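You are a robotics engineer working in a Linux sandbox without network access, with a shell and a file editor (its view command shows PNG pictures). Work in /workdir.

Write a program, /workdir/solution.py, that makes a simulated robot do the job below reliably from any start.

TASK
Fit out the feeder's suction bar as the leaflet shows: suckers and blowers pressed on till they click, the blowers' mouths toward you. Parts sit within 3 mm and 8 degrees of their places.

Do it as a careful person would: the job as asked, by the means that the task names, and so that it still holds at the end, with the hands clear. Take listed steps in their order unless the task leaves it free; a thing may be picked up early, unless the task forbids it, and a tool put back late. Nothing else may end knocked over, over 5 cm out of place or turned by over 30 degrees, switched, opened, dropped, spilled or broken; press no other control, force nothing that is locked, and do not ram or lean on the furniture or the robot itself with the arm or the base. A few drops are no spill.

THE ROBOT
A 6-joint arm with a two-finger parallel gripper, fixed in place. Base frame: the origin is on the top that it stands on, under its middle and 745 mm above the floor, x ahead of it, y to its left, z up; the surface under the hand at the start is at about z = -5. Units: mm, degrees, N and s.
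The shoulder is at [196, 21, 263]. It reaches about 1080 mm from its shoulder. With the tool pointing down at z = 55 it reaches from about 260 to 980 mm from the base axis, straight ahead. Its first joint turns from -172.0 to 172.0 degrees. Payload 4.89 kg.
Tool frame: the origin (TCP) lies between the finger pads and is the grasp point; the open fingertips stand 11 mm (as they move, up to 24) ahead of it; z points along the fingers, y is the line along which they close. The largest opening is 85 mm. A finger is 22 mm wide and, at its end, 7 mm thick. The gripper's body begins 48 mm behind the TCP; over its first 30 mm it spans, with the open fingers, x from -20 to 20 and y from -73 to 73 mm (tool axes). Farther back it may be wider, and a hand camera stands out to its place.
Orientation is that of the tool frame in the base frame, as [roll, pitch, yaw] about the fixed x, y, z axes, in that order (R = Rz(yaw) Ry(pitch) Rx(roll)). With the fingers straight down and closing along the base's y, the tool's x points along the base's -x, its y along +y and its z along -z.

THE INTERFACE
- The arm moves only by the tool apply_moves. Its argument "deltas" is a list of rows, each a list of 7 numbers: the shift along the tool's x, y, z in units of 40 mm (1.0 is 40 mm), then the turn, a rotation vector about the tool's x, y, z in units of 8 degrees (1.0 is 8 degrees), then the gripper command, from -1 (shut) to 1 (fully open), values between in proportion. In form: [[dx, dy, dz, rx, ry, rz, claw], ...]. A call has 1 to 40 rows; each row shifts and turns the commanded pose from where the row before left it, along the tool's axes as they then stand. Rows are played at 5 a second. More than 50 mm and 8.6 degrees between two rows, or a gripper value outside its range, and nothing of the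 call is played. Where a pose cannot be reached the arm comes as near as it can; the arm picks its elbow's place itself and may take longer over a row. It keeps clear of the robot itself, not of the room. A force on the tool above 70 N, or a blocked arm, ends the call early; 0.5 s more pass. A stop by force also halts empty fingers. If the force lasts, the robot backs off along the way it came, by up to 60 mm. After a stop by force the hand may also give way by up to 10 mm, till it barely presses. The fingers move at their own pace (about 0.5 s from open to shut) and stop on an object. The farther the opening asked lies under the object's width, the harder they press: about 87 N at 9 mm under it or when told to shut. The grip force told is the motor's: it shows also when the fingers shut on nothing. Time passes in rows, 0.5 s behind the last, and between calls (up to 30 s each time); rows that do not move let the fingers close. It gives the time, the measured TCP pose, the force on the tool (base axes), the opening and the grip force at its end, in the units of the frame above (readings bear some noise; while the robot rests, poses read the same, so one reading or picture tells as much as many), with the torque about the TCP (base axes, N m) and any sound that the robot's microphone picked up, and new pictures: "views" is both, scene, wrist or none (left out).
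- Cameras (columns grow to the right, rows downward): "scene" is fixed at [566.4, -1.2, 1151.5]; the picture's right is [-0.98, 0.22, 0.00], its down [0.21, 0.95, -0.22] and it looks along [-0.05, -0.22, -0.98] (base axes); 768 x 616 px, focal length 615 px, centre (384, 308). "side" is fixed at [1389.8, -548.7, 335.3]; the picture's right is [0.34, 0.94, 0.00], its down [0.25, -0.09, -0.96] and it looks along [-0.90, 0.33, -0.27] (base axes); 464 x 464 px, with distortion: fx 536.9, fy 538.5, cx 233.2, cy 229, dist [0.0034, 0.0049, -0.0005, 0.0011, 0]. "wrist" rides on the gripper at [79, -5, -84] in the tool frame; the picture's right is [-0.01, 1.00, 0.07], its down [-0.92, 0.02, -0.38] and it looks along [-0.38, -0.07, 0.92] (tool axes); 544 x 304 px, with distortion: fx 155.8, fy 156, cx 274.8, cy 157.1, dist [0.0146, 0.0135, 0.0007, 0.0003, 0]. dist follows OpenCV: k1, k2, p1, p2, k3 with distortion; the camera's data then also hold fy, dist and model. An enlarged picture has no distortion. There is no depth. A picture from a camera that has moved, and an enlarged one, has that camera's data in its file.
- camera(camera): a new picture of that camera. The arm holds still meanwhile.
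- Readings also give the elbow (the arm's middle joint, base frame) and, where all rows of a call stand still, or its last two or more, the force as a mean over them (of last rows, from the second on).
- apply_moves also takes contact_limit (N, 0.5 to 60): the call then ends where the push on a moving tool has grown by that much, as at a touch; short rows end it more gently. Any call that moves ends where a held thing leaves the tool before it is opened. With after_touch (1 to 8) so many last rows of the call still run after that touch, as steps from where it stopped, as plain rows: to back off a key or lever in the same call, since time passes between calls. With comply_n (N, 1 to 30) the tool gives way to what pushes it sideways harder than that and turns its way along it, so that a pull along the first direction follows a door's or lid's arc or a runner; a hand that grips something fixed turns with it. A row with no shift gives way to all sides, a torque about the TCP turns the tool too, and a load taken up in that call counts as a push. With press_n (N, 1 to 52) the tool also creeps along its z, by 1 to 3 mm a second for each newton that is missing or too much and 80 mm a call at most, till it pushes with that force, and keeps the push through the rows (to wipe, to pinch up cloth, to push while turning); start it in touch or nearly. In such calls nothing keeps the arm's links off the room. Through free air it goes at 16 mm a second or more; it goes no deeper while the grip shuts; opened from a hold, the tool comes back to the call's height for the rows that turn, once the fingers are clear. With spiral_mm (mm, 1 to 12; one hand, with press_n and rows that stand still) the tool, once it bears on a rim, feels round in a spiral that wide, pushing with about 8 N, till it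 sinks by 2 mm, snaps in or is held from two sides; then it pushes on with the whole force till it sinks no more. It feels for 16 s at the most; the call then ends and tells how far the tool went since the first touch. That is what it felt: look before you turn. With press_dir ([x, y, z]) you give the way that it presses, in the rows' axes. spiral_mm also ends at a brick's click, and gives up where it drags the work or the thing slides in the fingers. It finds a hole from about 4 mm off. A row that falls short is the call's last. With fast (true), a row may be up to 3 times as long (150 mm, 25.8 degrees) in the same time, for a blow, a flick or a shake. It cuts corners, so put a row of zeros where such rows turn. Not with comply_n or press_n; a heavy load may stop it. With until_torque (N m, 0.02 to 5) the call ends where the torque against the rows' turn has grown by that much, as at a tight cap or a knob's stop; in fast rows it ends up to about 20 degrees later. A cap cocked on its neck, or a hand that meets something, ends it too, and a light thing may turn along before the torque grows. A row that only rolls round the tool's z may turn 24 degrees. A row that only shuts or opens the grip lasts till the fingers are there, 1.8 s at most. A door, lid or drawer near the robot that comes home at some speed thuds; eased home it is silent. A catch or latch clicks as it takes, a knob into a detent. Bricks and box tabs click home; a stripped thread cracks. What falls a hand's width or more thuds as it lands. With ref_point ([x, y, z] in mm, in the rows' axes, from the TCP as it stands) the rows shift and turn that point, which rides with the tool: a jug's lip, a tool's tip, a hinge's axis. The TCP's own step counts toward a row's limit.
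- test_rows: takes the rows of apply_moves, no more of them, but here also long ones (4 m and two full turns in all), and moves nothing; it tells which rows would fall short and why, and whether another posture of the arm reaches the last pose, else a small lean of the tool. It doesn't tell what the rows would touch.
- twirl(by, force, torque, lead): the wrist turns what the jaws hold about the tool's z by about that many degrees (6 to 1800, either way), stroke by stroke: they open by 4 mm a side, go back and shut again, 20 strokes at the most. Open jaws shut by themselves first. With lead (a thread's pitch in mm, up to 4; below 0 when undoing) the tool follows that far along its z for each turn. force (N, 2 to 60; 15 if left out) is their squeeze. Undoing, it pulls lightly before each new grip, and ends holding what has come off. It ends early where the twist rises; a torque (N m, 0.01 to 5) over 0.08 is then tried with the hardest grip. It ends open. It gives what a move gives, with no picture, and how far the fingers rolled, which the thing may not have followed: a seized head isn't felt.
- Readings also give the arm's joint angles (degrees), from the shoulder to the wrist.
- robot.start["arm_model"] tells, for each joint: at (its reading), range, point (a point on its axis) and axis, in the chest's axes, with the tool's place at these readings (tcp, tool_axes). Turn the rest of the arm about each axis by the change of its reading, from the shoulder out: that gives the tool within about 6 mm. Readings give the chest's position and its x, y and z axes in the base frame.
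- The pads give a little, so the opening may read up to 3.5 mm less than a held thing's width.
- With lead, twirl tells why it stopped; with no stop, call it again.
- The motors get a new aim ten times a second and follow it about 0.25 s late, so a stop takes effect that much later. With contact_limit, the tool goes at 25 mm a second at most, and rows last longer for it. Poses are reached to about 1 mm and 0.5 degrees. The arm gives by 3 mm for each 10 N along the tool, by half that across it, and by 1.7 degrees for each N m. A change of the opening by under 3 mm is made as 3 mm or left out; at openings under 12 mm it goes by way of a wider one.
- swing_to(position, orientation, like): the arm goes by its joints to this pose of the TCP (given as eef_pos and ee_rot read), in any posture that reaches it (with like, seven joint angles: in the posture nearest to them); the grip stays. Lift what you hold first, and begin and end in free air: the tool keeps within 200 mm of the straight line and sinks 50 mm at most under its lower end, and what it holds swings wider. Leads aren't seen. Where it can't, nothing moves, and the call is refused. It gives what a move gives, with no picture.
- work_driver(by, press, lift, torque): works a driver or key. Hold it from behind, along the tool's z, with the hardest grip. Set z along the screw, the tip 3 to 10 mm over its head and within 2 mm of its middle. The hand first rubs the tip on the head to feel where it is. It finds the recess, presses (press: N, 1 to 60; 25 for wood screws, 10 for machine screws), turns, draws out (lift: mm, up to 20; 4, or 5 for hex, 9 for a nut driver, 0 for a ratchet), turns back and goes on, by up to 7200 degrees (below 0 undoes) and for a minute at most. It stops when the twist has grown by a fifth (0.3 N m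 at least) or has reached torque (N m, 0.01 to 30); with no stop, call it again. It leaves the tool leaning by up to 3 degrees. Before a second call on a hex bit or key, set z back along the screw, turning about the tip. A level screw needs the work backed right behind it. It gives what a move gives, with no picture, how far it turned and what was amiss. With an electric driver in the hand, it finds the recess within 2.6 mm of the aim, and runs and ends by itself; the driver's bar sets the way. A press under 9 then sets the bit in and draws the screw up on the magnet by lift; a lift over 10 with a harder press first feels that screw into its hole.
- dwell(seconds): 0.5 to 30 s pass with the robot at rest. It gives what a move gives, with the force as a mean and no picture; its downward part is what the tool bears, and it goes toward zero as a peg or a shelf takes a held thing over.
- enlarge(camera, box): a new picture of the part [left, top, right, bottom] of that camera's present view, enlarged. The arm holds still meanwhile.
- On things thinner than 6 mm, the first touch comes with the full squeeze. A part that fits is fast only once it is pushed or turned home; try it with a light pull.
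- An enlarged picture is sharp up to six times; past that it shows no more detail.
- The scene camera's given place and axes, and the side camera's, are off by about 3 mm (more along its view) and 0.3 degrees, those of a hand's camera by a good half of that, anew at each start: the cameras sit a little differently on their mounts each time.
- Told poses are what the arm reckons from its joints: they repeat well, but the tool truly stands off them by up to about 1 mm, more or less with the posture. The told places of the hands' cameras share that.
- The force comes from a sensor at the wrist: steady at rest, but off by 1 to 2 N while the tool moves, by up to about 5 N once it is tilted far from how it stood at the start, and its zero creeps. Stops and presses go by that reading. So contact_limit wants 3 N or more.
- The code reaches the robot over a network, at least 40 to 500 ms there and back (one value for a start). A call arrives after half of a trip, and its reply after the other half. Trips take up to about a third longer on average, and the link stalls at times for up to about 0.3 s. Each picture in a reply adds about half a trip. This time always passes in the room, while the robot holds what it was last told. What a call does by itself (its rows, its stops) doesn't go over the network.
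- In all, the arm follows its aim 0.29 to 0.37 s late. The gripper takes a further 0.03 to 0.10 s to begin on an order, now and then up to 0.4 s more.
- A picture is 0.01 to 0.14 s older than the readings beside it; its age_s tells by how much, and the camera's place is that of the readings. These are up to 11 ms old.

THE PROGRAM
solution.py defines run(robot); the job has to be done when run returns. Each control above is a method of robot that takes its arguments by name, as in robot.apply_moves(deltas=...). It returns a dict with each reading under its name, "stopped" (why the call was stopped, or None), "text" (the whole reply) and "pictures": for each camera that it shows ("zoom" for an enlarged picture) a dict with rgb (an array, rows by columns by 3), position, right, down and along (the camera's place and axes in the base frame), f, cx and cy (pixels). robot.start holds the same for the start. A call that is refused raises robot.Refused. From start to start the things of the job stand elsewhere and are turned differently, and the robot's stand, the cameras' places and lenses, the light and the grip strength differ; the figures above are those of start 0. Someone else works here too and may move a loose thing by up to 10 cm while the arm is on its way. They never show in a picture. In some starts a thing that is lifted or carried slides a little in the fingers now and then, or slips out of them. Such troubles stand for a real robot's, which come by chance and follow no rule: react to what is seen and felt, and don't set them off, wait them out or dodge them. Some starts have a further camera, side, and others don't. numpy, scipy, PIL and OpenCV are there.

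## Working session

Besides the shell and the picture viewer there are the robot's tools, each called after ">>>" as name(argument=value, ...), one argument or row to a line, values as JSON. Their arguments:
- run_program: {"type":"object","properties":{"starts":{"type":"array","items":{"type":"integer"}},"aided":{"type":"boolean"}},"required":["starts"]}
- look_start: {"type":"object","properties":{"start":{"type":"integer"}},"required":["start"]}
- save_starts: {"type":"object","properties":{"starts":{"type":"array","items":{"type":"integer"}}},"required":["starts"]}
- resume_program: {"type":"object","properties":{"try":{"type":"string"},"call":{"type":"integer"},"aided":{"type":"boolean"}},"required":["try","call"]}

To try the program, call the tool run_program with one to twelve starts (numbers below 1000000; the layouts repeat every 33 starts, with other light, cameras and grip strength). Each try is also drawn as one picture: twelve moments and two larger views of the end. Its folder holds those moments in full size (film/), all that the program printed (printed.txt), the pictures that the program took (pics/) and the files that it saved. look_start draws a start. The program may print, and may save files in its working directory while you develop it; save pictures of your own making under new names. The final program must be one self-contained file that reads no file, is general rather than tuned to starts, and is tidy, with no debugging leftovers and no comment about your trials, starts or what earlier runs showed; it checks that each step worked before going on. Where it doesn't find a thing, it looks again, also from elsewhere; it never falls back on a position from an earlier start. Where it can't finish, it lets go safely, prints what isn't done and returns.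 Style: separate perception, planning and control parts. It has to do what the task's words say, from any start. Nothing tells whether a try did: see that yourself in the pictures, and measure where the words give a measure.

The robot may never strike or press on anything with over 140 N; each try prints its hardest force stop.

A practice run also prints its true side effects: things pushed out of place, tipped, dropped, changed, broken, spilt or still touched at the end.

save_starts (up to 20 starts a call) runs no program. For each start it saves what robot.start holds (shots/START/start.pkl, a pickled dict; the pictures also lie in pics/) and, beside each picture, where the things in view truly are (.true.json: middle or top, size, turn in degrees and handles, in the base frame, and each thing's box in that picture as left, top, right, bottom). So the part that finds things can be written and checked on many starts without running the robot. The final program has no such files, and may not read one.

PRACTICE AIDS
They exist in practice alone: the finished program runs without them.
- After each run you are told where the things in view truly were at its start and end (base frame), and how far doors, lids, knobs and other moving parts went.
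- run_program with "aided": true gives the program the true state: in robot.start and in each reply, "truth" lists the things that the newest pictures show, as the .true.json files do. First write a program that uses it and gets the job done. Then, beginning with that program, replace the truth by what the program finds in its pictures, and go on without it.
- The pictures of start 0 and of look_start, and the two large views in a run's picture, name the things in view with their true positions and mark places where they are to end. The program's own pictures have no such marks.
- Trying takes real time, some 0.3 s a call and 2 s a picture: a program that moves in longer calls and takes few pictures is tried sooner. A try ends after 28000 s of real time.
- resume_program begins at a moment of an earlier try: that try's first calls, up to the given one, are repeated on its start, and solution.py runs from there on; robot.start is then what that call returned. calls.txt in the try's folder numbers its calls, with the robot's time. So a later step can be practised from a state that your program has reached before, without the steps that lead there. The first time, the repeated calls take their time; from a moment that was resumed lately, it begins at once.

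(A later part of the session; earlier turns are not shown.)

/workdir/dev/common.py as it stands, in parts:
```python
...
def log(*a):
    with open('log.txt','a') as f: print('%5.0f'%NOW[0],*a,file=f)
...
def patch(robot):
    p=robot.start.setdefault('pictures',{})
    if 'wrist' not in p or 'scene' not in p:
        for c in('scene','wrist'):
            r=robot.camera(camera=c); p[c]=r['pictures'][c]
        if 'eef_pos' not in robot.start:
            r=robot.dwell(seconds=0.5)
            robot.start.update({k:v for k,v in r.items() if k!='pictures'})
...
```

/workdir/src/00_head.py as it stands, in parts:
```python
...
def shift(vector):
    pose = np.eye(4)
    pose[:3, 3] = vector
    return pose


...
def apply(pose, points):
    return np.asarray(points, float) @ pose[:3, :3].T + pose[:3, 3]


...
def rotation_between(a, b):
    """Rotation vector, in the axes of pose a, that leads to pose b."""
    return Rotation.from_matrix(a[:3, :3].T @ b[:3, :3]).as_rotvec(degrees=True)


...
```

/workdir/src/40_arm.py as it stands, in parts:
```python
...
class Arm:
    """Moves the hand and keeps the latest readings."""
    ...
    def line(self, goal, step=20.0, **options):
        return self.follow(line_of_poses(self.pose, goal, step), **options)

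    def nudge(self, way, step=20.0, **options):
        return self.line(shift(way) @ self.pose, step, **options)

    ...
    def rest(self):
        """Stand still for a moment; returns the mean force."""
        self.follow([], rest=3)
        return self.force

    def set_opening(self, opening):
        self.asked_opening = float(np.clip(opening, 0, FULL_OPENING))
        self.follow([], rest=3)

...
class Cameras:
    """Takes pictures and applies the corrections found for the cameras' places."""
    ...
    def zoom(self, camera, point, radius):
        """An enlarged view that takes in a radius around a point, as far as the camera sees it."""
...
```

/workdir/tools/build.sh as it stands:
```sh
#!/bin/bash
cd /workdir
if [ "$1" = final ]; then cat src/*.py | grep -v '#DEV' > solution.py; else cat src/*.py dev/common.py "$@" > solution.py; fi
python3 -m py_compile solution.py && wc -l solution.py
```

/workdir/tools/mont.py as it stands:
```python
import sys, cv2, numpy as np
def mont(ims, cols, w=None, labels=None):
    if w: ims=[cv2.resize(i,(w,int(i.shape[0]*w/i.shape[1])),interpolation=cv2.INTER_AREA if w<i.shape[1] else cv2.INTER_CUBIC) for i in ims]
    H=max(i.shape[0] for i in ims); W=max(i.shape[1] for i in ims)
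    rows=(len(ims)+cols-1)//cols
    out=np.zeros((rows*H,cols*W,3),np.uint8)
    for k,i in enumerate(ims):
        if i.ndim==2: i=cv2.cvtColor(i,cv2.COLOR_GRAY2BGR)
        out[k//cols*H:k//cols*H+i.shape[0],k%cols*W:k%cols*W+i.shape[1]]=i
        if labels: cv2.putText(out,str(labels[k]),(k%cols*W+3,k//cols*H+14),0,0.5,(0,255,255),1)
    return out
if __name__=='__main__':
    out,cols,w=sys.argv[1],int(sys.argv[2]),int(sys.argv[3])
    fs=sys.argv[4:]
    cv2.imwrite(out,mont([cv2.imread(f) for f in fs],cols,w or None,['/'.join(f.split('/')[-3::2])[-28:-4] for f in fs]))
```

View /tmp/m.png

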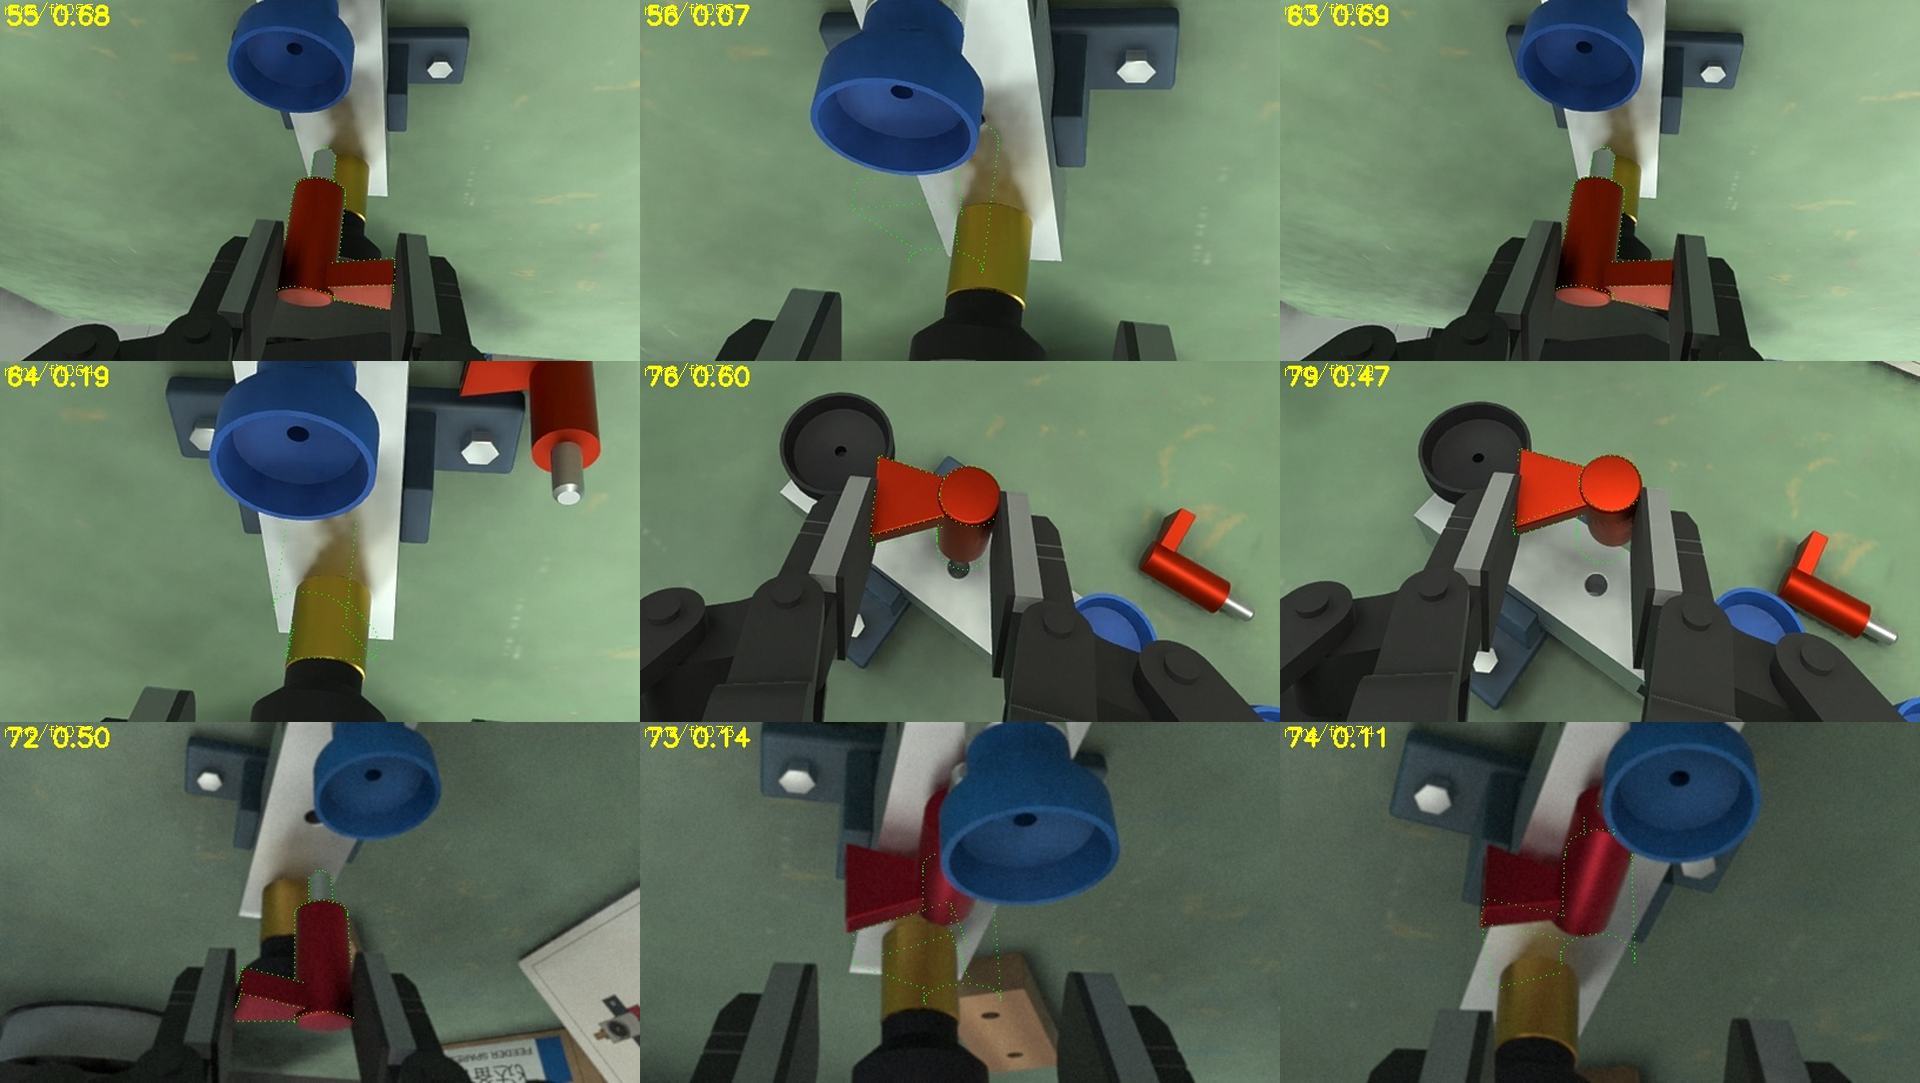

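```bash
cd /workdir && cat > dev/e6.py <<'E'
def run(robot):
    patch(robot)
    arm = Arm(robot); cams=Cameras(robot, arm)
    arm.asked_opening=arm.opening+0.4-6
    tip=apply(arm.pose,(0,0,16))-Z*42
    p0=arm.pose; f0=arm.rest()
    for k in range(0,16):
        arm.line(shift(-Z*k)@p0,rest=3) if k<2 else arm.nudge(-Z,rest=3)
        log(k,arm.position-p0[:3,3],rotation_between(p0,arm.pose),'F',arm.force-f0,arm.opening,arm.grip_force)
        if k%3==0:
            v=cams.zoom('wrist',tip+Z*15,35); cv2.imwrite('s%02d.jpg'%k,v.rgb[:,:,::-1])
E
tools/build.sh dev/e6.py
```

```text
2242 solution.py
```

>>> resume_program(
  try="016_start1",
  call=338,
)

```text
start 1: the program ran to its end; ended at 608 s after 25 calls; force stops 0; side effects: sb blower0 is still touched; picture: runs/017_start1/film.png
truly, at the start (base frame, mm): long brass sleeve middle [589.0, -95.0, 5.0], turned -53.0 degrees; short steel sleeve middle [341.0, 175.0, 0.0], turned -106.0 degrees; long brass sleeve middle [414.0, -93.0, 5.0], turned 117.0 degrees; short steel sleeve middle [423.0, 121.0, 0.0], turned 38.0 degrees; big black sucker middle [-11.0, 399.0, 3.0], turned -109.0 degrees; small blue sucker middle [260.0, -16.0, 3.0], turned -54.0 degrees; red blower middle [497.0, -242.0, 1.0], turned 133.0 degrees; big black sucker middle [137.0, 280.0, 3.0], turned -18.0 degrees; small blue sucker middle [442.0, 159.0, 3.0], turned 64.0 degrees; red blower middle [342.0, -78.0, 1.0], turned 139.0 degrees; leaflet middle [433.0, 377.0, 115.0], turned -30.0 degrees; drier bottle middle [168.0, 626.0, 103.0], turned -65.0 degrees
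truly, at the end (base frame, mm): long brass sleeve middle [422.0, -4.0, 51.0], turned -53.0 degrees; short steel sleeve middle [347.0, 61.0, 46.0], turned -136.0 degrees; long brass sleeve middle [235.0, 159.0, 51.0], turned -138.0 degrees; short steel sleeve middle [310.0, 94.0, 46.0], turned 6.0 degrees; big black sucker middle [235.0, 159.0, 75.0], turned 177.0 degrees; small blue sucker middle [347.0, 61.0, 65.0], turned -23.0 degrees; red blower middle [392.0, 32.0, 54.0], turned 115.0 degrees; big black sucker middle [422.0, -4.0, 75.0], turned -94.0 degrees; small blue sucker middle [310.0, 94.0, 65.0], turned -130.0 degrees; red blower middle [267.0, 121.0, 48.0], turned -42.0 degrees; drilled block middle [656.0, -51.0, 12.0], turned -85.0 degrees; leaflet middle [433.0, 377.0, 115.0], turned -30.0 degrees; spray powder carton middle [711.0, 143.0, 92.0], turned -148.0 degrees
```

>>> resume_program(
  try="016_start8",
  call=288,
)

```text
start 8: the program ran to its end; ended at 539 s after 25 calls; force stops 1, the hardest at 77 N; side effects: sb blower1 is still touched; picture: runs/018_start8/film.png
truly, at the start (base frame, mm): long brass sleeve middle [681.0, -552.0, 4.0], turned 20.0 degrees; short steel sleeve middle [225.0, -248.0, -1.0], turned -7.0 degrees; long brass sleeve middle [341.0, -410.0, 4.0], turned 6.0 degrees; short steel sleeve middle [507.0, -355.0, -1.0], turned -53.0 degrees; big black sucker middle [446.0, -229.0, 2.0], turned -177.0 degrees; small blue sucker middle [229.0, -129.0, 2.0], turned 102.0 degrees; red blower middle [543.0, -409.0, 0.0], turned 3.0 degrees; big black sucker middle [357.0, -261.0, 2.0], turned -117.0 degrees; small blue sucker middle [640.0, -387.0, 2.0], turned 169.0 degrees;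 red blower middle [496.0, -494.0, 0.0], turned 166.0 degrees
truly, at the end (base frame, mm):
```

```bash
cd /workdir && cat runs/017_start1/log.txt runs/018_start8/log.txt | cut -c1-150; python3 tools/mont.py /tmp/m.png 4 480 runs/017_start1/s*.jpg runs/018_start8/s*.jpg; grep -n -B8 -A3 "above 70\|!! \[\] stopped" runs/016_start8/log.txt | grep -v lead | cut -c1-170 | head -60
```

```text
  582 0 [0.1 0.  0. ] [-0.  -0.1 -0. ] F [-0. -0.  0.] 32.4 24.8
  584 1 [-0.2 -0.1 -1.2] [-0.  -0.1 -0. ] F [ 0.  -0.3  0.3] 32.4 25.1
  585 2 [ 0.  -0.2 -2.2] [-0.  -0.1 -0. ] F [ 0.3 -0.   0.6] 32.4 25.2
  587 3 [ 0.1 -0.2 -2.2] [-0.  -0.1 -0. ] F [0.3 0.  0.6] 32.4 24.6
  589 4 [-0.3 -0.3 -2.8] [ 0.1 -0.  -0. ] F [-0.7  0.8  1.9] 32.4 25.1
  590 5 [-0.5  0.1 -4.3] [ 0.1 -0.  -0. ] F [-1.1  0.7  1.5] 32.4 24.8
  592 6 [-0.6  0.2 -4.8] [ 0.1 -0.1 -0.1] F [-1.1 -0.3  2.5] 32.4 24.6
  594 7 [-0.2  0.4 -5.3] [ 0.3 -0.2 -0.2] F [-2.8 -0.1  6. ] 32.4 25.1
  596 8 [-0.4  0.4 -5.5] [ 0.1 -0.3 -0.1] F [-1.5 -0.4  7. ] 32.4 25.4
  597 9 [-0.1  0.5 -6.1] [ 0.4 -0.3 -0.2] F [-3.  -0.5  9.6] 32.4 25.1
  599 10 [-0.3  0.6 -6.2] [ 0.2 -0.4 -0.1] F [-1.7 -0.8 10.6] 32.4 24.6
  601 11 [-0.2  0.6 -6.9] [ 0.4 -0.5 -0.2] F [-3.3 -0.4 13.2] 32.4 25.3
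  603 12 [-0.3  0.8 -7.3] [ 0.4 -0.6 -0.1] F [-2.  -0.6 15.9] 32.4 25.0
  604 13 [-0.3  0.8 -7.4] [ 0.4 -0.6 -0.1] F [-1.9 -0.6 16.3] 32.4 25.4
  606 14 [ -0.3   0.7 -10.3] [ 0.3 -0.4 -0.1] F [-1.4 -0.9 10.5] 32.4 25.0
  608 15 [ -0.3   0.4 -10.3] [ 0.4 -0.3 -0. ] F [-1.9  1.8 13.7] 32.4 25.0
  510 0 [ 0.4  0.4 -0.1] [0. 0. 0.] F [0.1 0.2 0.4] 31.7 33.9
  512 1 [-0.3 -0.4 -0.2] [0. 0. 0.] F [0.2 0.1 0.2] 31.7 34.1
  514 2 [-0.3 -0.2 -1.3] [0. 0. 0.] F [ 0.1 -0.3  0.4] 31.7 33.7
  515 3 [-0.4 -0.2 -2.4] [0. 0. 0.] F [0.3 0.1 0.6] 31.2 33.8
  518 4 [-0.3 -0.3 -3.6] [0. 0. 0.] F [-0.1 -0.3  0.5] 31.2 33.9
  520 5 [-0.3 -0.1 -4.7] [-0.  -0.1  0. ] F [ 0.1 -0.3  0.9] 31.2 34.2
  521 6 [-0.2 -0.2 -5.2] [-0.  -0.1  0. ] F [ 0.3 -0.2  2.2] 31.2 34.1
  524 7 [-0.2 -0.4 -5.3] [-0.1 -0.2 -0.1] F [-0.1  0.   3.5] 31.2 34.0
  525 8 [-0.1 -0.6 -5.8] [ 0.  -0.3 -0.1] F [-0.2  0.4  5.9] 31.2 33.8
  527 9 [ 0.  -0.7 -6.1] [ 0.  -0.3 -0.1] F [-0.1  0.5  6.8] 31.2 34.6
  529 10 [-0.1 -0.6 -6.5] [ 0.  -0.2 -0.1] F [ 0.9 -0.3  9. ] 31.2 33.8
  531 11 [-0.1 -0.7 -6.9] [ 0.1 -0.3 -0.1] F [ 0.6  0.1 11.1] 31.2 33.8
  533 12 [ 0.5 -1.3 -7.5] [ 0.1 -0.3 -0.1] F [ 0.8  0.5 11.7] 31.2 33.1
  535 13 [ 0.3 -1.5 -8.3] [ 0.  -0.3 -0.1] F [-0.1  0.1 13. ] 31.2 33.2
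  537 14 [ 0.2 -1.7 -8.8] [-0.2 -0.4 -0.1] F [-1.4 -0.7 13.4] 31.2 31.8
  539 15 [ 0.2 -2.  -9.2] [-0.3 -0.4 -0.1] F [-2.1 -0.8 14.2] 31.2 32.7
134-  290    depth 7.3 side [ 0.  -0.5] F [0.1 1.  2.8] grip 34.7 40
135-  290    depth 7.3 side [ 0.  -0.5] F [0.1 1.  2.8] grip 34.7 40
136-  294       fit042 black sup 0.91 (True, 0)
137-  294    seated: height 1.8 angle 0.0 
138-  294 press yaw -105 lean 0
139-  320    !! ['heard: snap'] 
140-  320    pressed [-1.4  0.2 40.7] touch at -0.2, end -1.8 side [0.  0.2]
141-  320    felt height -0.1
142:  322    !! [] stopped in row 5: the held thing left the tool; the commanded pose is now the measured one
143-  324       fit043 black sup 0.92 (True, 0)
144-  324    seated: height 0.5 angle -0.0 
145-  324 fetch blue [ 640.8 -387.6    1.9] tilt 0 yaw -45 lean 0 w 27
--
161-  384    pressed [-0.7  2.7 39.3] touch at -0.8, end -1.8 side [-0.9  0.9]
162-  384    felt height 0.7
163-  388       fit047 blue sup 0.94 (True, 0)
164-  388    seated: height 0.3 angle 0.0 
165-  388 fetch blue [ 228.1 -129.5    1.9] tilt 0 yaw -150 lean 30 w 27
166-  395       fit048 blue sup 0.99 (True, 0)
167-  395    hover [ 228.4 -128.9    1.9] moved [0.2 0.6 0. ] merit 0.99 ERR [-0.6  0.1 -0.1] tilt 0/0
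168-  406    grip 23.2 of 27.2, 8 N [ 0.2 -0.1 -0.3]
169:  408    !! [] stopped in row 3: the held thing left the tool; the commanded pose is now the measured one
170-  408 PRINT a small blue sucker slipped out of the fingers
171-  408       fit049 blue sup 0.75 (True, 0)
--
252-  663    grip 15.2 of 15.6, 46 N [-0.2  0.1  0.7]
253-  665 deliver BENCH yaw 127 lean 40 descent 45.0
254-  673       fit072 red sup 0.57 (True, 180)
255-  673    hover [ 286.8 -474.1    7.7] moved [-0.4  0.1 -0.7] merit 0.57 
256-  673 fetch red [ 286.8 -474.1    7.7] tilt 180 yaw 127 lean 40 w 16
257-  679       fit073 red sup 0.55 (True, 180)
258-  679    hover [ 286.8 -474.     7.7] moved [0.1 0.1 0. ] merit 0.55 
259-  690    grip 15.2 of 15.6, 47 N [ 1.2  0.1 -0.6]
260:  692    !! [] stopped in row 3: the held thing left the tool; the commanded pose is now the measured one
261-  692 PRINT a red blower slipped out of the fingers
262-  697       fit074 red sup 0.68 (True, 90)
--
290-  752    aim: bar [-0.2  0.2  0. ] hand [-3.1  0.   0.2] [-1.3  4.1  0.8]
291-  753       held kept [-0. -0. -0.] ang 0.0 sup 0.47 squash 1.00
292-  753       held slid [ 2.2 -0.1 -1.1] ang 7.4 sup 0.56 squash 1.00
293-  753       fit079 red sup 0.47 (True, 0)
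294-  753    load 
295-  753    aim: bar [0.1 0.4 0. ] hand [ 0.  -0.2  0.1] [-0.4  0.   0.2]
296-  758    depth 0.3 side [ 0.1 -0.4] F [0.2 0.3 1.3] grip 31.2 36
297-  758    spiral
298:  764    !! [] stopped in row 3: the held thing left the tool; the commanded pose is now the measured one
299-  764    depth 10.1 side [ 1.3 -2.9] F [0.  0.1 5.5] grip 26.4 0
300-  768       fit080 red sup 0.08 (False, 0)
301-  772       fit081 red sup 0.05 (False, 0)
--
307-  794    grip 46.7 of 46.7, 47 N [ 0.   0.1 -0.3]
308-  796 deliver BENCH yaw -83 lean 0 descent 45.0
309-  807       fit084 red sup 0.59 (True, 90)
310-  807    hover [ 427.6 -579.3   -1. ] moved [ 0.   0.3 -0.9] merit 0.59 
311-  807 fetch red [ 427.6 -579.3   -1. ] tilt 90 yaw 7 lean 58 w 32
312-  820       fit085 red sup 0.81 (True, 90)
313-  820    hover [ 427.9 -579.    -1. ] moved [0.3 0.3 0. ] merit 0.81 
314-  831    grip 31.7 of 32.1, 39 N [-0.5  2.6  1.3]
315:  833    !! [] stopped in row 3: the held thing left the tool; the commanded pose is now the measured one
316-  833 PRINT a red blower slipped out of the fingers
```

View /tmp/m.png

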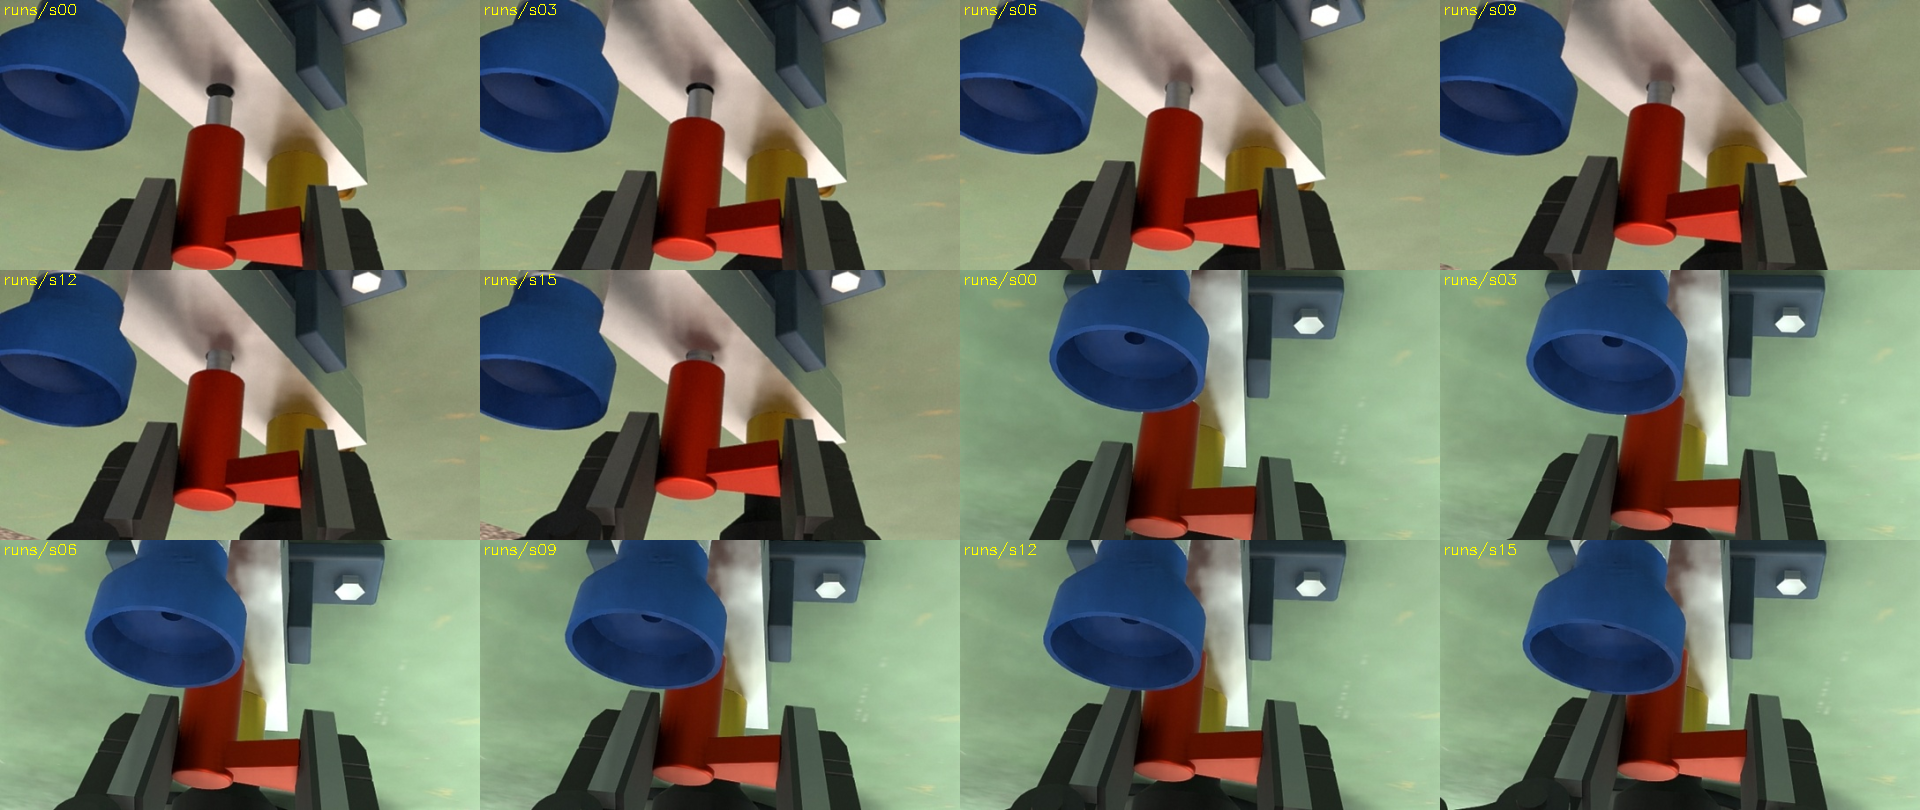

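```bash
cd /workdir && cat > dev/e6.py <<'E'
def run(robot):
    patch(robot)
    arm = Arm(robot); cams=Cameras(robot, arm)
    tip=apply(arm.pose,(0,0,16))-Z*42
    def shot(k):
        v=cams.zoom('wrist',tip+Z*15,35); cv2.imwrite('s%02d.jpg'%k,v.rgb[:,:,::-1])
    shot(0)
    arm.set_opening(0); shot(1)
    p0=arm.pose; f0=arm.rest(); push=np.zeros(3)
    for k in range(0,22):
        arm.nudge(np.r_[push[:2]/6,-1.5],rest=2); push=arm.force-f0
        log(k,arm.position-p0[:3,3],rotation_between(p0,arm.pose),'F',push,arm.opening,arm.grip_force)
        if k==6: shot(2)
        if push[2]>45 or arm.clicks: break
    shot(3)
    for k in range(10):
        arm.nudge(np.r_[push[:2]/6,max(push[2]/4,1)],rest=2); push=arm.force-f0
        log('up',k,arm.position-p0[:3,3],rotation_between(p0,arm.pose),'F',push,arm.opening,arm.grip_force)
        if push[2]<2: break
E
tools/build.sh dev/e6.py
```

```text
2250 solution.py
```

>>> resume_program(
  try="016_start1",
  call=338,
)

```text
start 1: the program ran to its end; ended at 618 s after 32 calls; force stops 0; side effects: sb blower0 is still touched; picture: runs/019_start1/film.png
truly, at the start (base frame, mm): long brass sleeve middle [589.0, -95.0, 5.0], turned -53.0 degrees; short steel sleeve middle [341.0, 175.0, 0.0], turned -106.0 degrees; long brass sleeve middle [414.0, -93.0, 5.0], turned 117.0 degrees; short steel sleeve middle [423.0, 121.0, 0.0], turned 38.0 degrees; big black sucker middle [-11.0, 399.0, 3.0], turned -109.0 degrees; small blue sucker middle [260.0, -16.0, 3.0], turned -54.0 degrees; red blower middle [497.0, -242.0, 1.0], turned 133.0 degrees; big black sucker middle [137.0, 280.0, 3.0], turned -18.0 degrees; small blue sucker middle [442.0, 159.0, 3.0], turned 64.0 degrees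; red blower middle [342.0, -78.0, 1.0], turned 139.0 degrees; leaflet middle [433.0, 377.0, 115.0], turned -30.0 degrees; drier bottle middle [168.0, 626.0, 103.0], turned -65.0 degrees
truly, at the end (base frame, mm): long brass sleeve middle [422.0, -4.0, 51.0], turned -53.0 degrees; short steel sleeve middle [347.0, 61.0, 46.0], turned -136.0 degrees; long brass sleeve middle [235.0, 159.0, 51.0], turned -138.0 degrees; short steel sleeve middle [310.0, 94.0, 46.0], turned 6.0 degrees; big black sucker middle [235.0, 159.0, 75.0], turned 177.0 degrees; small blue sucker middle [347.0, 61.0, 65.0], turned -23.0 degrees; red blower middle [392.0, 32.0, 48.0], turned 115.0 degrees; big black sucker middle [422.0, -4.0, 75.0], turned -94.0 degrees; small blue sucker middle [310.0, 94.0, 65.0], turned -130.0 degrees; red blower middle [267.0, 121.0, 48.0], turned -42.0 degrees; drilled block middle [656.0, -51.0, 12.0], turned -85.0 degrees; leaflet middle [433.0, 377.0, 115.0], turned -30.0 degrees; spray powder carton middle [711.0, 143.0, 92.0], turned -148.0 degrees
```

>>> resume_program(
  try="016_start8",
  call=288,
)

```text
start 8: the program ran to its end; ended at 550 s after 32 calls; force stops 0; side effects: sb blower1 is still touched; sb push sucker0 is still touched; sb blower1 does not stay where it was left; picture: runs/020_start8/film.png
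truly, at the start (base frame, mm): long brass sleeve middle [681.0, -552.0, 4.0], turned 20.0 degrees; short steel sleeve middle [225.0, -248.0, -1.0], turned -7.0 degrees; long brass sleeve middle [341.0, -410.0, 4.0], turned 6.0 degrees; short steel sleeve middle [507.0, -355.0, -1.0], turned -53.0 degrees; big black sucker middle [446.0, -229.0, 2.0], turned -177.0 degrees; small blue sucker middle [229.0, -129.0, 2.0], turned 102.0 degrees; red blower middle [543.0, -409.0, 0.0], turned 3.0 degrees; big black sucker middle [357.0, -261.0, 2.0], turned -117.0 degrees; small blue sucker middle [640.0, -387.0, 2.0], turned 169.0 degrees; red blower middle [496.0, -494.0, 0.0], turned 166.0 degrees
truly, at the end (base frame, mm):
```

>>> resume_program(
  try="016_start3",
  call=382,
)

```text
start 3: the program ran to its end; ended at 637 s after 31 calls; force stops 0; side effects: the hand isn't clear of sb push sucker0; picture: runs/021_start3/film.png
truly, at the start (base frame, mm): long brass sleeve middle [568.0, 163.0, 10.0], turned 106.0 degrees; short steel sleeve middle [569.0, 115.0, 5.0], turned 121.0 degrees; long brass sleeve middle [477.0, 127.0, 10.0], turned 64.0 degrees; short steel sleeve middle [714.0, 19.0, 5.0], turned -13.0 degrees; big black sucker middle [479.0, -174.0, 8.0], turned 177.0 degrees; small blue sucker middle [433.0, -106.0, 8.0], turned 99.0 degrees; red blower middle [748.0, 114.0, 6.0], turned -69.0 degrees; big black sucker middle [672.0, -104.0, 8.0], turned -16.0 degrees; small blue sucker middle [517.0, 42.0, 8.0], turned -102.0 degrees; red blower middle [304.0, 169.0, 6.0], turned 3.0 degrees; leaflet middle [575.0, -286.0, 127.0], turned -170.0 degrees; drilled block middle [302.0, -111.0, 6.0], turned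 41.0 degrees
truly, at the end (base frame, mm): long brass sleeve middle [660.0, 44.0, 55.0], turned 94.0 degrees; short steel sleeve middle [565.0, 20.0, 50.0], turned 106.0 degrees; long brass sleeve middle [422.0, -15.0, 55.0], turned 31.0 degrees; short steel sleeve middle [517.0, 9.0, 50.0], turned -15.0 degrees; big black sucker middle [422.0, -15.0, 79.0], turned 176.0 degrees; small blue sucker middle [517.0, 9.0, 69.0], turned 113.0 degrees; red blower middle [610.0, 40.0, 52.0], turned -166.0 degrees; big black sucker middle [660.0, 44.0, 79.0], turned -3.0 degrees; small blue sucker middle [564.0, 20.0, 69.0], turned -162.0 degrees; red blower middle [480.0, 102.0, 6.0], turned 158.0 degrees; drilled block middle [302.0, -111.0, 6.0], turned 41.0 degrees; leaflet middle [575.0, -286.0, 127.0], turned -170.0 degrees
```

```bash
cd /workdir && for d in runs/019* runs/020* runs/021*; do echo $d; cat $d/log.txt | cut -c1-150; done; python3 tools/mont.py /tmp/m.png 4 480 runs/0{19,20,21}*/s0*.jpg
```

```text
runs/019_start1
  583 0 [-0.1 -0.3 -1.2] [0. 0. 0.] F [ 0.1 -0.3  0.3] 32.4 49.8
  585 1 [-0.1  0.1 -2.8] [ 0.1 -0.  -0. ] F [0.2 0.1 1.3] 32.4 49.4
  586 2 [-0.4  0.3 -4.3] [ 0.3  0.1 -0.1] F [-1.6  0.7  2. ] 32.4 49.3
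  588 3 [-0.6  0.4 -4.6] [ 0.1 -0.1 -0.1] F [-2.3  0.1  3.1] 32.4 49.4
  589 4 [-0.7  0.5 -5.5] [ 0.3 -0.3 -0. ] F [-1.8  0.1  6.1] 32.4 49.1
  591 5 [-0.6  0.7 -5.9] [ 0.2 -0.4 -0.1] F [-2.2  0.   9.6] 32.4 48.9
  592 6 [-0.8  0.9 -6.2] [ 0.1 -0.6 -0. ] F [-0.6 -0.4 12.2] 32.4 49.3
  594 7 [-0.9  0.8 -6.8] [ 0.1 -0.8 -0. ] F [-0.4  0.1 15.5] 32.4 49.0
  595 8 [ -0.9   0.9 -10.1] [ 0.1 -0.6 -0. ] F [-0.8 -0.4 10.6] 32.4 49.0
  597 9 [ -1.    0.8 -10.2] [ 0.1 -0.5  0.1] F [-0.9  1.6 15.8] 32.4 48.8
  598 10 [ -1.    1.1 -10.5] [ 0.1 -0.9 -0. ] F [-0.6 -0.5 18.6] 32.4 48.9
  600 11 [ -0.9   1.  -10.7] [ 0.1 -0.8 -0. ] F [-1.   0.8 22.4] 32.4 49.2
  601 12 [ -0.9   1.3 -11.2] [ 0.2 -1.2 -0. ] F [-1.6 -0.  27.3] 32.4 50.1
  603 13 [ -0.8   1.1 -11.7] [ 0.2 -1.2 -0. ] F [-2.   1.8 30.8] 32.4 48.8
  604 14 [ -1.1   1.4 -12. ] [ 0.1 -1.5  0.1] F [-0.5  0.  33.3] 32.4 48.7
  606 15 [ -1.2   1.8 -12.2] [ 0.1 -1.7  0.1] F [-0.2 -0.5 36. ] 32.4 49.1
  607 16 [ -1.2   1.9 -12.5] [ 0.1 -1.8 -0. ] F [-0.6 -0.6 38.8] 32.4 49.3
  609 17 [ -0.3   0.9 -16.7] [ 0.2 -1.6 -0.1] F [ 2.3 -0.2 32.6] 32.4 48.8
  610 18 [ -0.3   0.9 -16.9] [-0.  -1.8  0.1] F [ 0.3 -0.8 36.8] 32.4 48.8
  612 19 [ -0.4   0.9 -17. ] [-0.2 -1.9  0.1] F [-1.  -1.  39.6] 32.4 49.1
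  613 20 [ -0.4   0.9 -17.1] [-0.1 -2.2  0.2] F [-2.8 -1.1 45.2] 32.4 49.1
  615 up 0 [ -0.4   0.6 -16.8] [-0.4 -1.1  0.2] F [ 5.  -2.1 12.6] 32.4 48.9
  616 up 1 [ -0.5   0.2 -16.3] [-0.4 -0.5  0.2] F [4.3 1.5 2.5] 32.4 49.1
  618 up 2 [ -0.3   0.2 -16.3] [-0.2 -0.3  0.1] F [ 2.6 -0.5 -0.6] 32.4 48.3
runs/020_start8
  512 0 [-0.2  0.2 -1.2] [0. 0. 0.] F [ 0.2 -0.1  0.2] 31.2 59.0
  514 1 [-0.2  0.4 -3. ] [0. 0. 0.] F [-0.7 -0.2  0. ] 31.2 59.2
  515 2 [-0.1  0.2 -4.2] [0. 0. 0.] F [-0.3  0.2  0.3] 31.2 58.9
  517 3 [ 0.1  0.2 -5.4] [-0.  -0.1  0. ] F [-0.  -0.1  2.2] 31.2 58.5
  518 4 [ 0.2  0.  -5.8] [-0.1 -0.3 -0.1] F [-0.6  0.6  5.5] 31.2 59.4
  520 5 [ 0.2  0.1 -6. ] [ 0.  -0.2 -0.1] F [ 0.5 -0.2  8.7] 31.2 59.2
  522 6 [ 0.4 -0.3 -6.6] [ 0.1 -0.5 -0.2] F [-1.   1.6 11.9] 31.2 59.1
  524 7 [ 0.3 -0.3 -7.1] [ 0.1 -0.4 -0.2] F [-0.5  1.3 15. ] 31.2 58.9
  525 8 [ 0.4 -0.3 -9.9] [ 0.1 -0.2 -0.1] F [-0.1  0.1 10.3] 31.2 59.2
  527 9 [  0.4  -0.4 -10.3] [ 0.1 -0.4 -0.2] F [-0.3  0.4 14.1] 31.2 59.3
  528 10 [  0.    0.2 -10.9] [ 0.2 -0.4 -0.2] F [ 0.2  0.3 17.2] 31.2 58.7
  530 11 [  0.3  -0.2 -11.3] [ 0.2 -0.6 -0.2] F [-0.5  1.3 20.5] 31.2 58.2
  532 12 [ -0.1  -0.5 -11.8] [ 0.2 -0.6 -0.2] F [-0.8  0.5 22.6] 31.2 58.0
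  533 13 [ -0.2  -0.2 -13. ] [-0.  -0.7 -0.2] F [-2.9 -1.1 24.7] 31.2 57.7
  535 14 [ -0.7  -0.4 -14.8] [ 0.2 -0.6 -0.2] F [-0.9 -0.4 24.1] 31.2 57.7
  536 15 [ -0.3  -1.1 -15.6] [-0.  -0.8 -0.2] F [-2.6 -0.4 26.3] 31.2 58.4
  538 16 [ -0.3  -1.  -17.6] [ 0.3 -0.7 -0.2] F [ 0.5  0.7 25.4] 31.2 58.0
  540 17 [  0.3  -1.1 -19.1] [ 0.4 -0.5 -0.2] F [ 3.1 -0.  23.9] 31.2 55.1
  541 18 [  1.2  -0.7 -20.5] [ 0.5 -0.5 -0.2] F [ 4.9 -0.3 23.6] 30.7 52.8
  543 19 [  1.9  -0.4 -21.6] [ 0.6 -0.6 -0.2] F [ 3.8  1.3 24.8] 30.4 51.8
  545 20 [  6.4   3.7 -28.9] [ 1.9  0.4 -0.9] F [17.5  7.5  6.7] 22.4 56.8
  547 21 [  6.5   3.8 -29. ] [ 2.   0.6 -1. ] F [ 8.3  8.5 13.5] 22.1 54.5
  549 up 0 [  6.6   3.9 -29. ] [ 1.9  0.6 -0.9] F [3.9 2.3 3.9] 22.1 53.9
  550 up 1 [  6.6   3.9 -28.9] [ 1.9  0.5 -0.7] F [ 3.  -0.7  0.1] 22.1 53.5
runs/021_start3
  608 0 [ 0.2  0.1 -0.9] [0. 0. 0.] F [ 0.  -0.3 -0.1] 32.0 52.1
  609 1 [ 0.1  0.2 -2.6] [ 0.1 -0.   0.1] F [ 0.4 -0.4  0.8] 32.0 52.0
  610 2 [ 0.2  0.2 -2.6] [ 0.1 -0.1  0.1] F [-0.1 -0.3  3.5] 32.0 51.7
  612 3 [ 0.5  0.3 -2.7] [ 0.  -0.4  0.2] F [-1.4 -0.   9.8] 32.0 51.5
  613 4 [ 0.4  0.4 -2.7] [-0.2 -0.3  0.2] F [-0.3 -0.3 12.6] 32.0 51.9
  614 5 [ 0.6  0.5 -2.8] [-0.2 -0.5  0.3] F [-1.3 -0.2 18.5] 32.0 51.3
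  616 6 [ 0.8  0.4 -3. ] [-0.3 -0.7  0.3] F [-2.3 -0.3 21.7] 32.0 51.6
  617 7 [ 0.9  0.4 -3.1] [-0.4 -0.7  0.4] F [-1.6 -0.7 27.2] 32.0 51.0
  618 8 [ 0.1 -0.3 -3.6] [-0.2 -0.8  0.4] F [-3.3  0.4 28.8] 31.6 50.0
  620 9 [-0.8  0.1 -5.4] [-0.2 -0.9 -0. ] F [-4.4  0.  29.4] 31.6 50.0
  621 10 [-0.9  0.5 -6.4] [-0.1 -1.  -0. ] F [-5.8  0.7 32.1] 31.6 49.5
  622 11 [-2.   0.6 -7. ] [-0.3 -1.   0.1] F [-4.6 -1.  32.8] 31.6 50.3
  624 12 [-3.5  0.  -9.4] [-0.4 -1.   0.1] F [-6.2 -2.7 32.2] 31.6 50.7
  625 13 [ -4.   -1.3 -12.1] [-0.5 -0.9  0.1] F [-5.6 -4.4 27.4] 31.6 47.2
  626 14 [ -5.4  -2.2 -13.9] [-0.7 -0.8 -0. ] F [-5.7 -3.4 27.5] 31.2 46.8
  628 15 [ -6.5  -3.  -15.8] [-0.6 -0.9  0.1] F [-6.8 -4.3 27. ] 31.2 45.1
  629    !! [] stopped in row 3: the held thing left the tool; the commanded pose is now the measured one
  629 16 [ -7.8  -2.3 -25.9] [ 0.3  0.  -0.3] F [-2.5 -2.   8.9] 0.0 41.1
  630 17 [ -8.   -2.1 -27. ] [ 0.2  0.  -0.3] F [ 0.2 -0.2  0.3] 0.0 41.9
  632 18 [ -8.1  -2.5 -29. ] [ 0.2  0.  -0.3] F [0.1 0.1 0.6] 0.0 40.9
  633 19 [ -7.9  -2.1 -29.8] [ 0.2  0.  -0.3] F [-0.1  0.   0.4] 0.0 41.0
  634 20 [ -7.8  -2.1 -32.3] [ 0.2  0.  -0.3] F [ 0.3 -0.2  0.6] 0.0 41.7
  636 21 [ -7.7  -2.1 -32.6] [ 0.1 -0.1 -0.3] F [ 0.2 -0.3  2.9] 0.0 41.6
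  637 up 0 [ -7.7  -2.1 -32.6] [ 0.2  0.  -0.3] F [ 0.5 -0.3  1.2] 0.0 41.5
```

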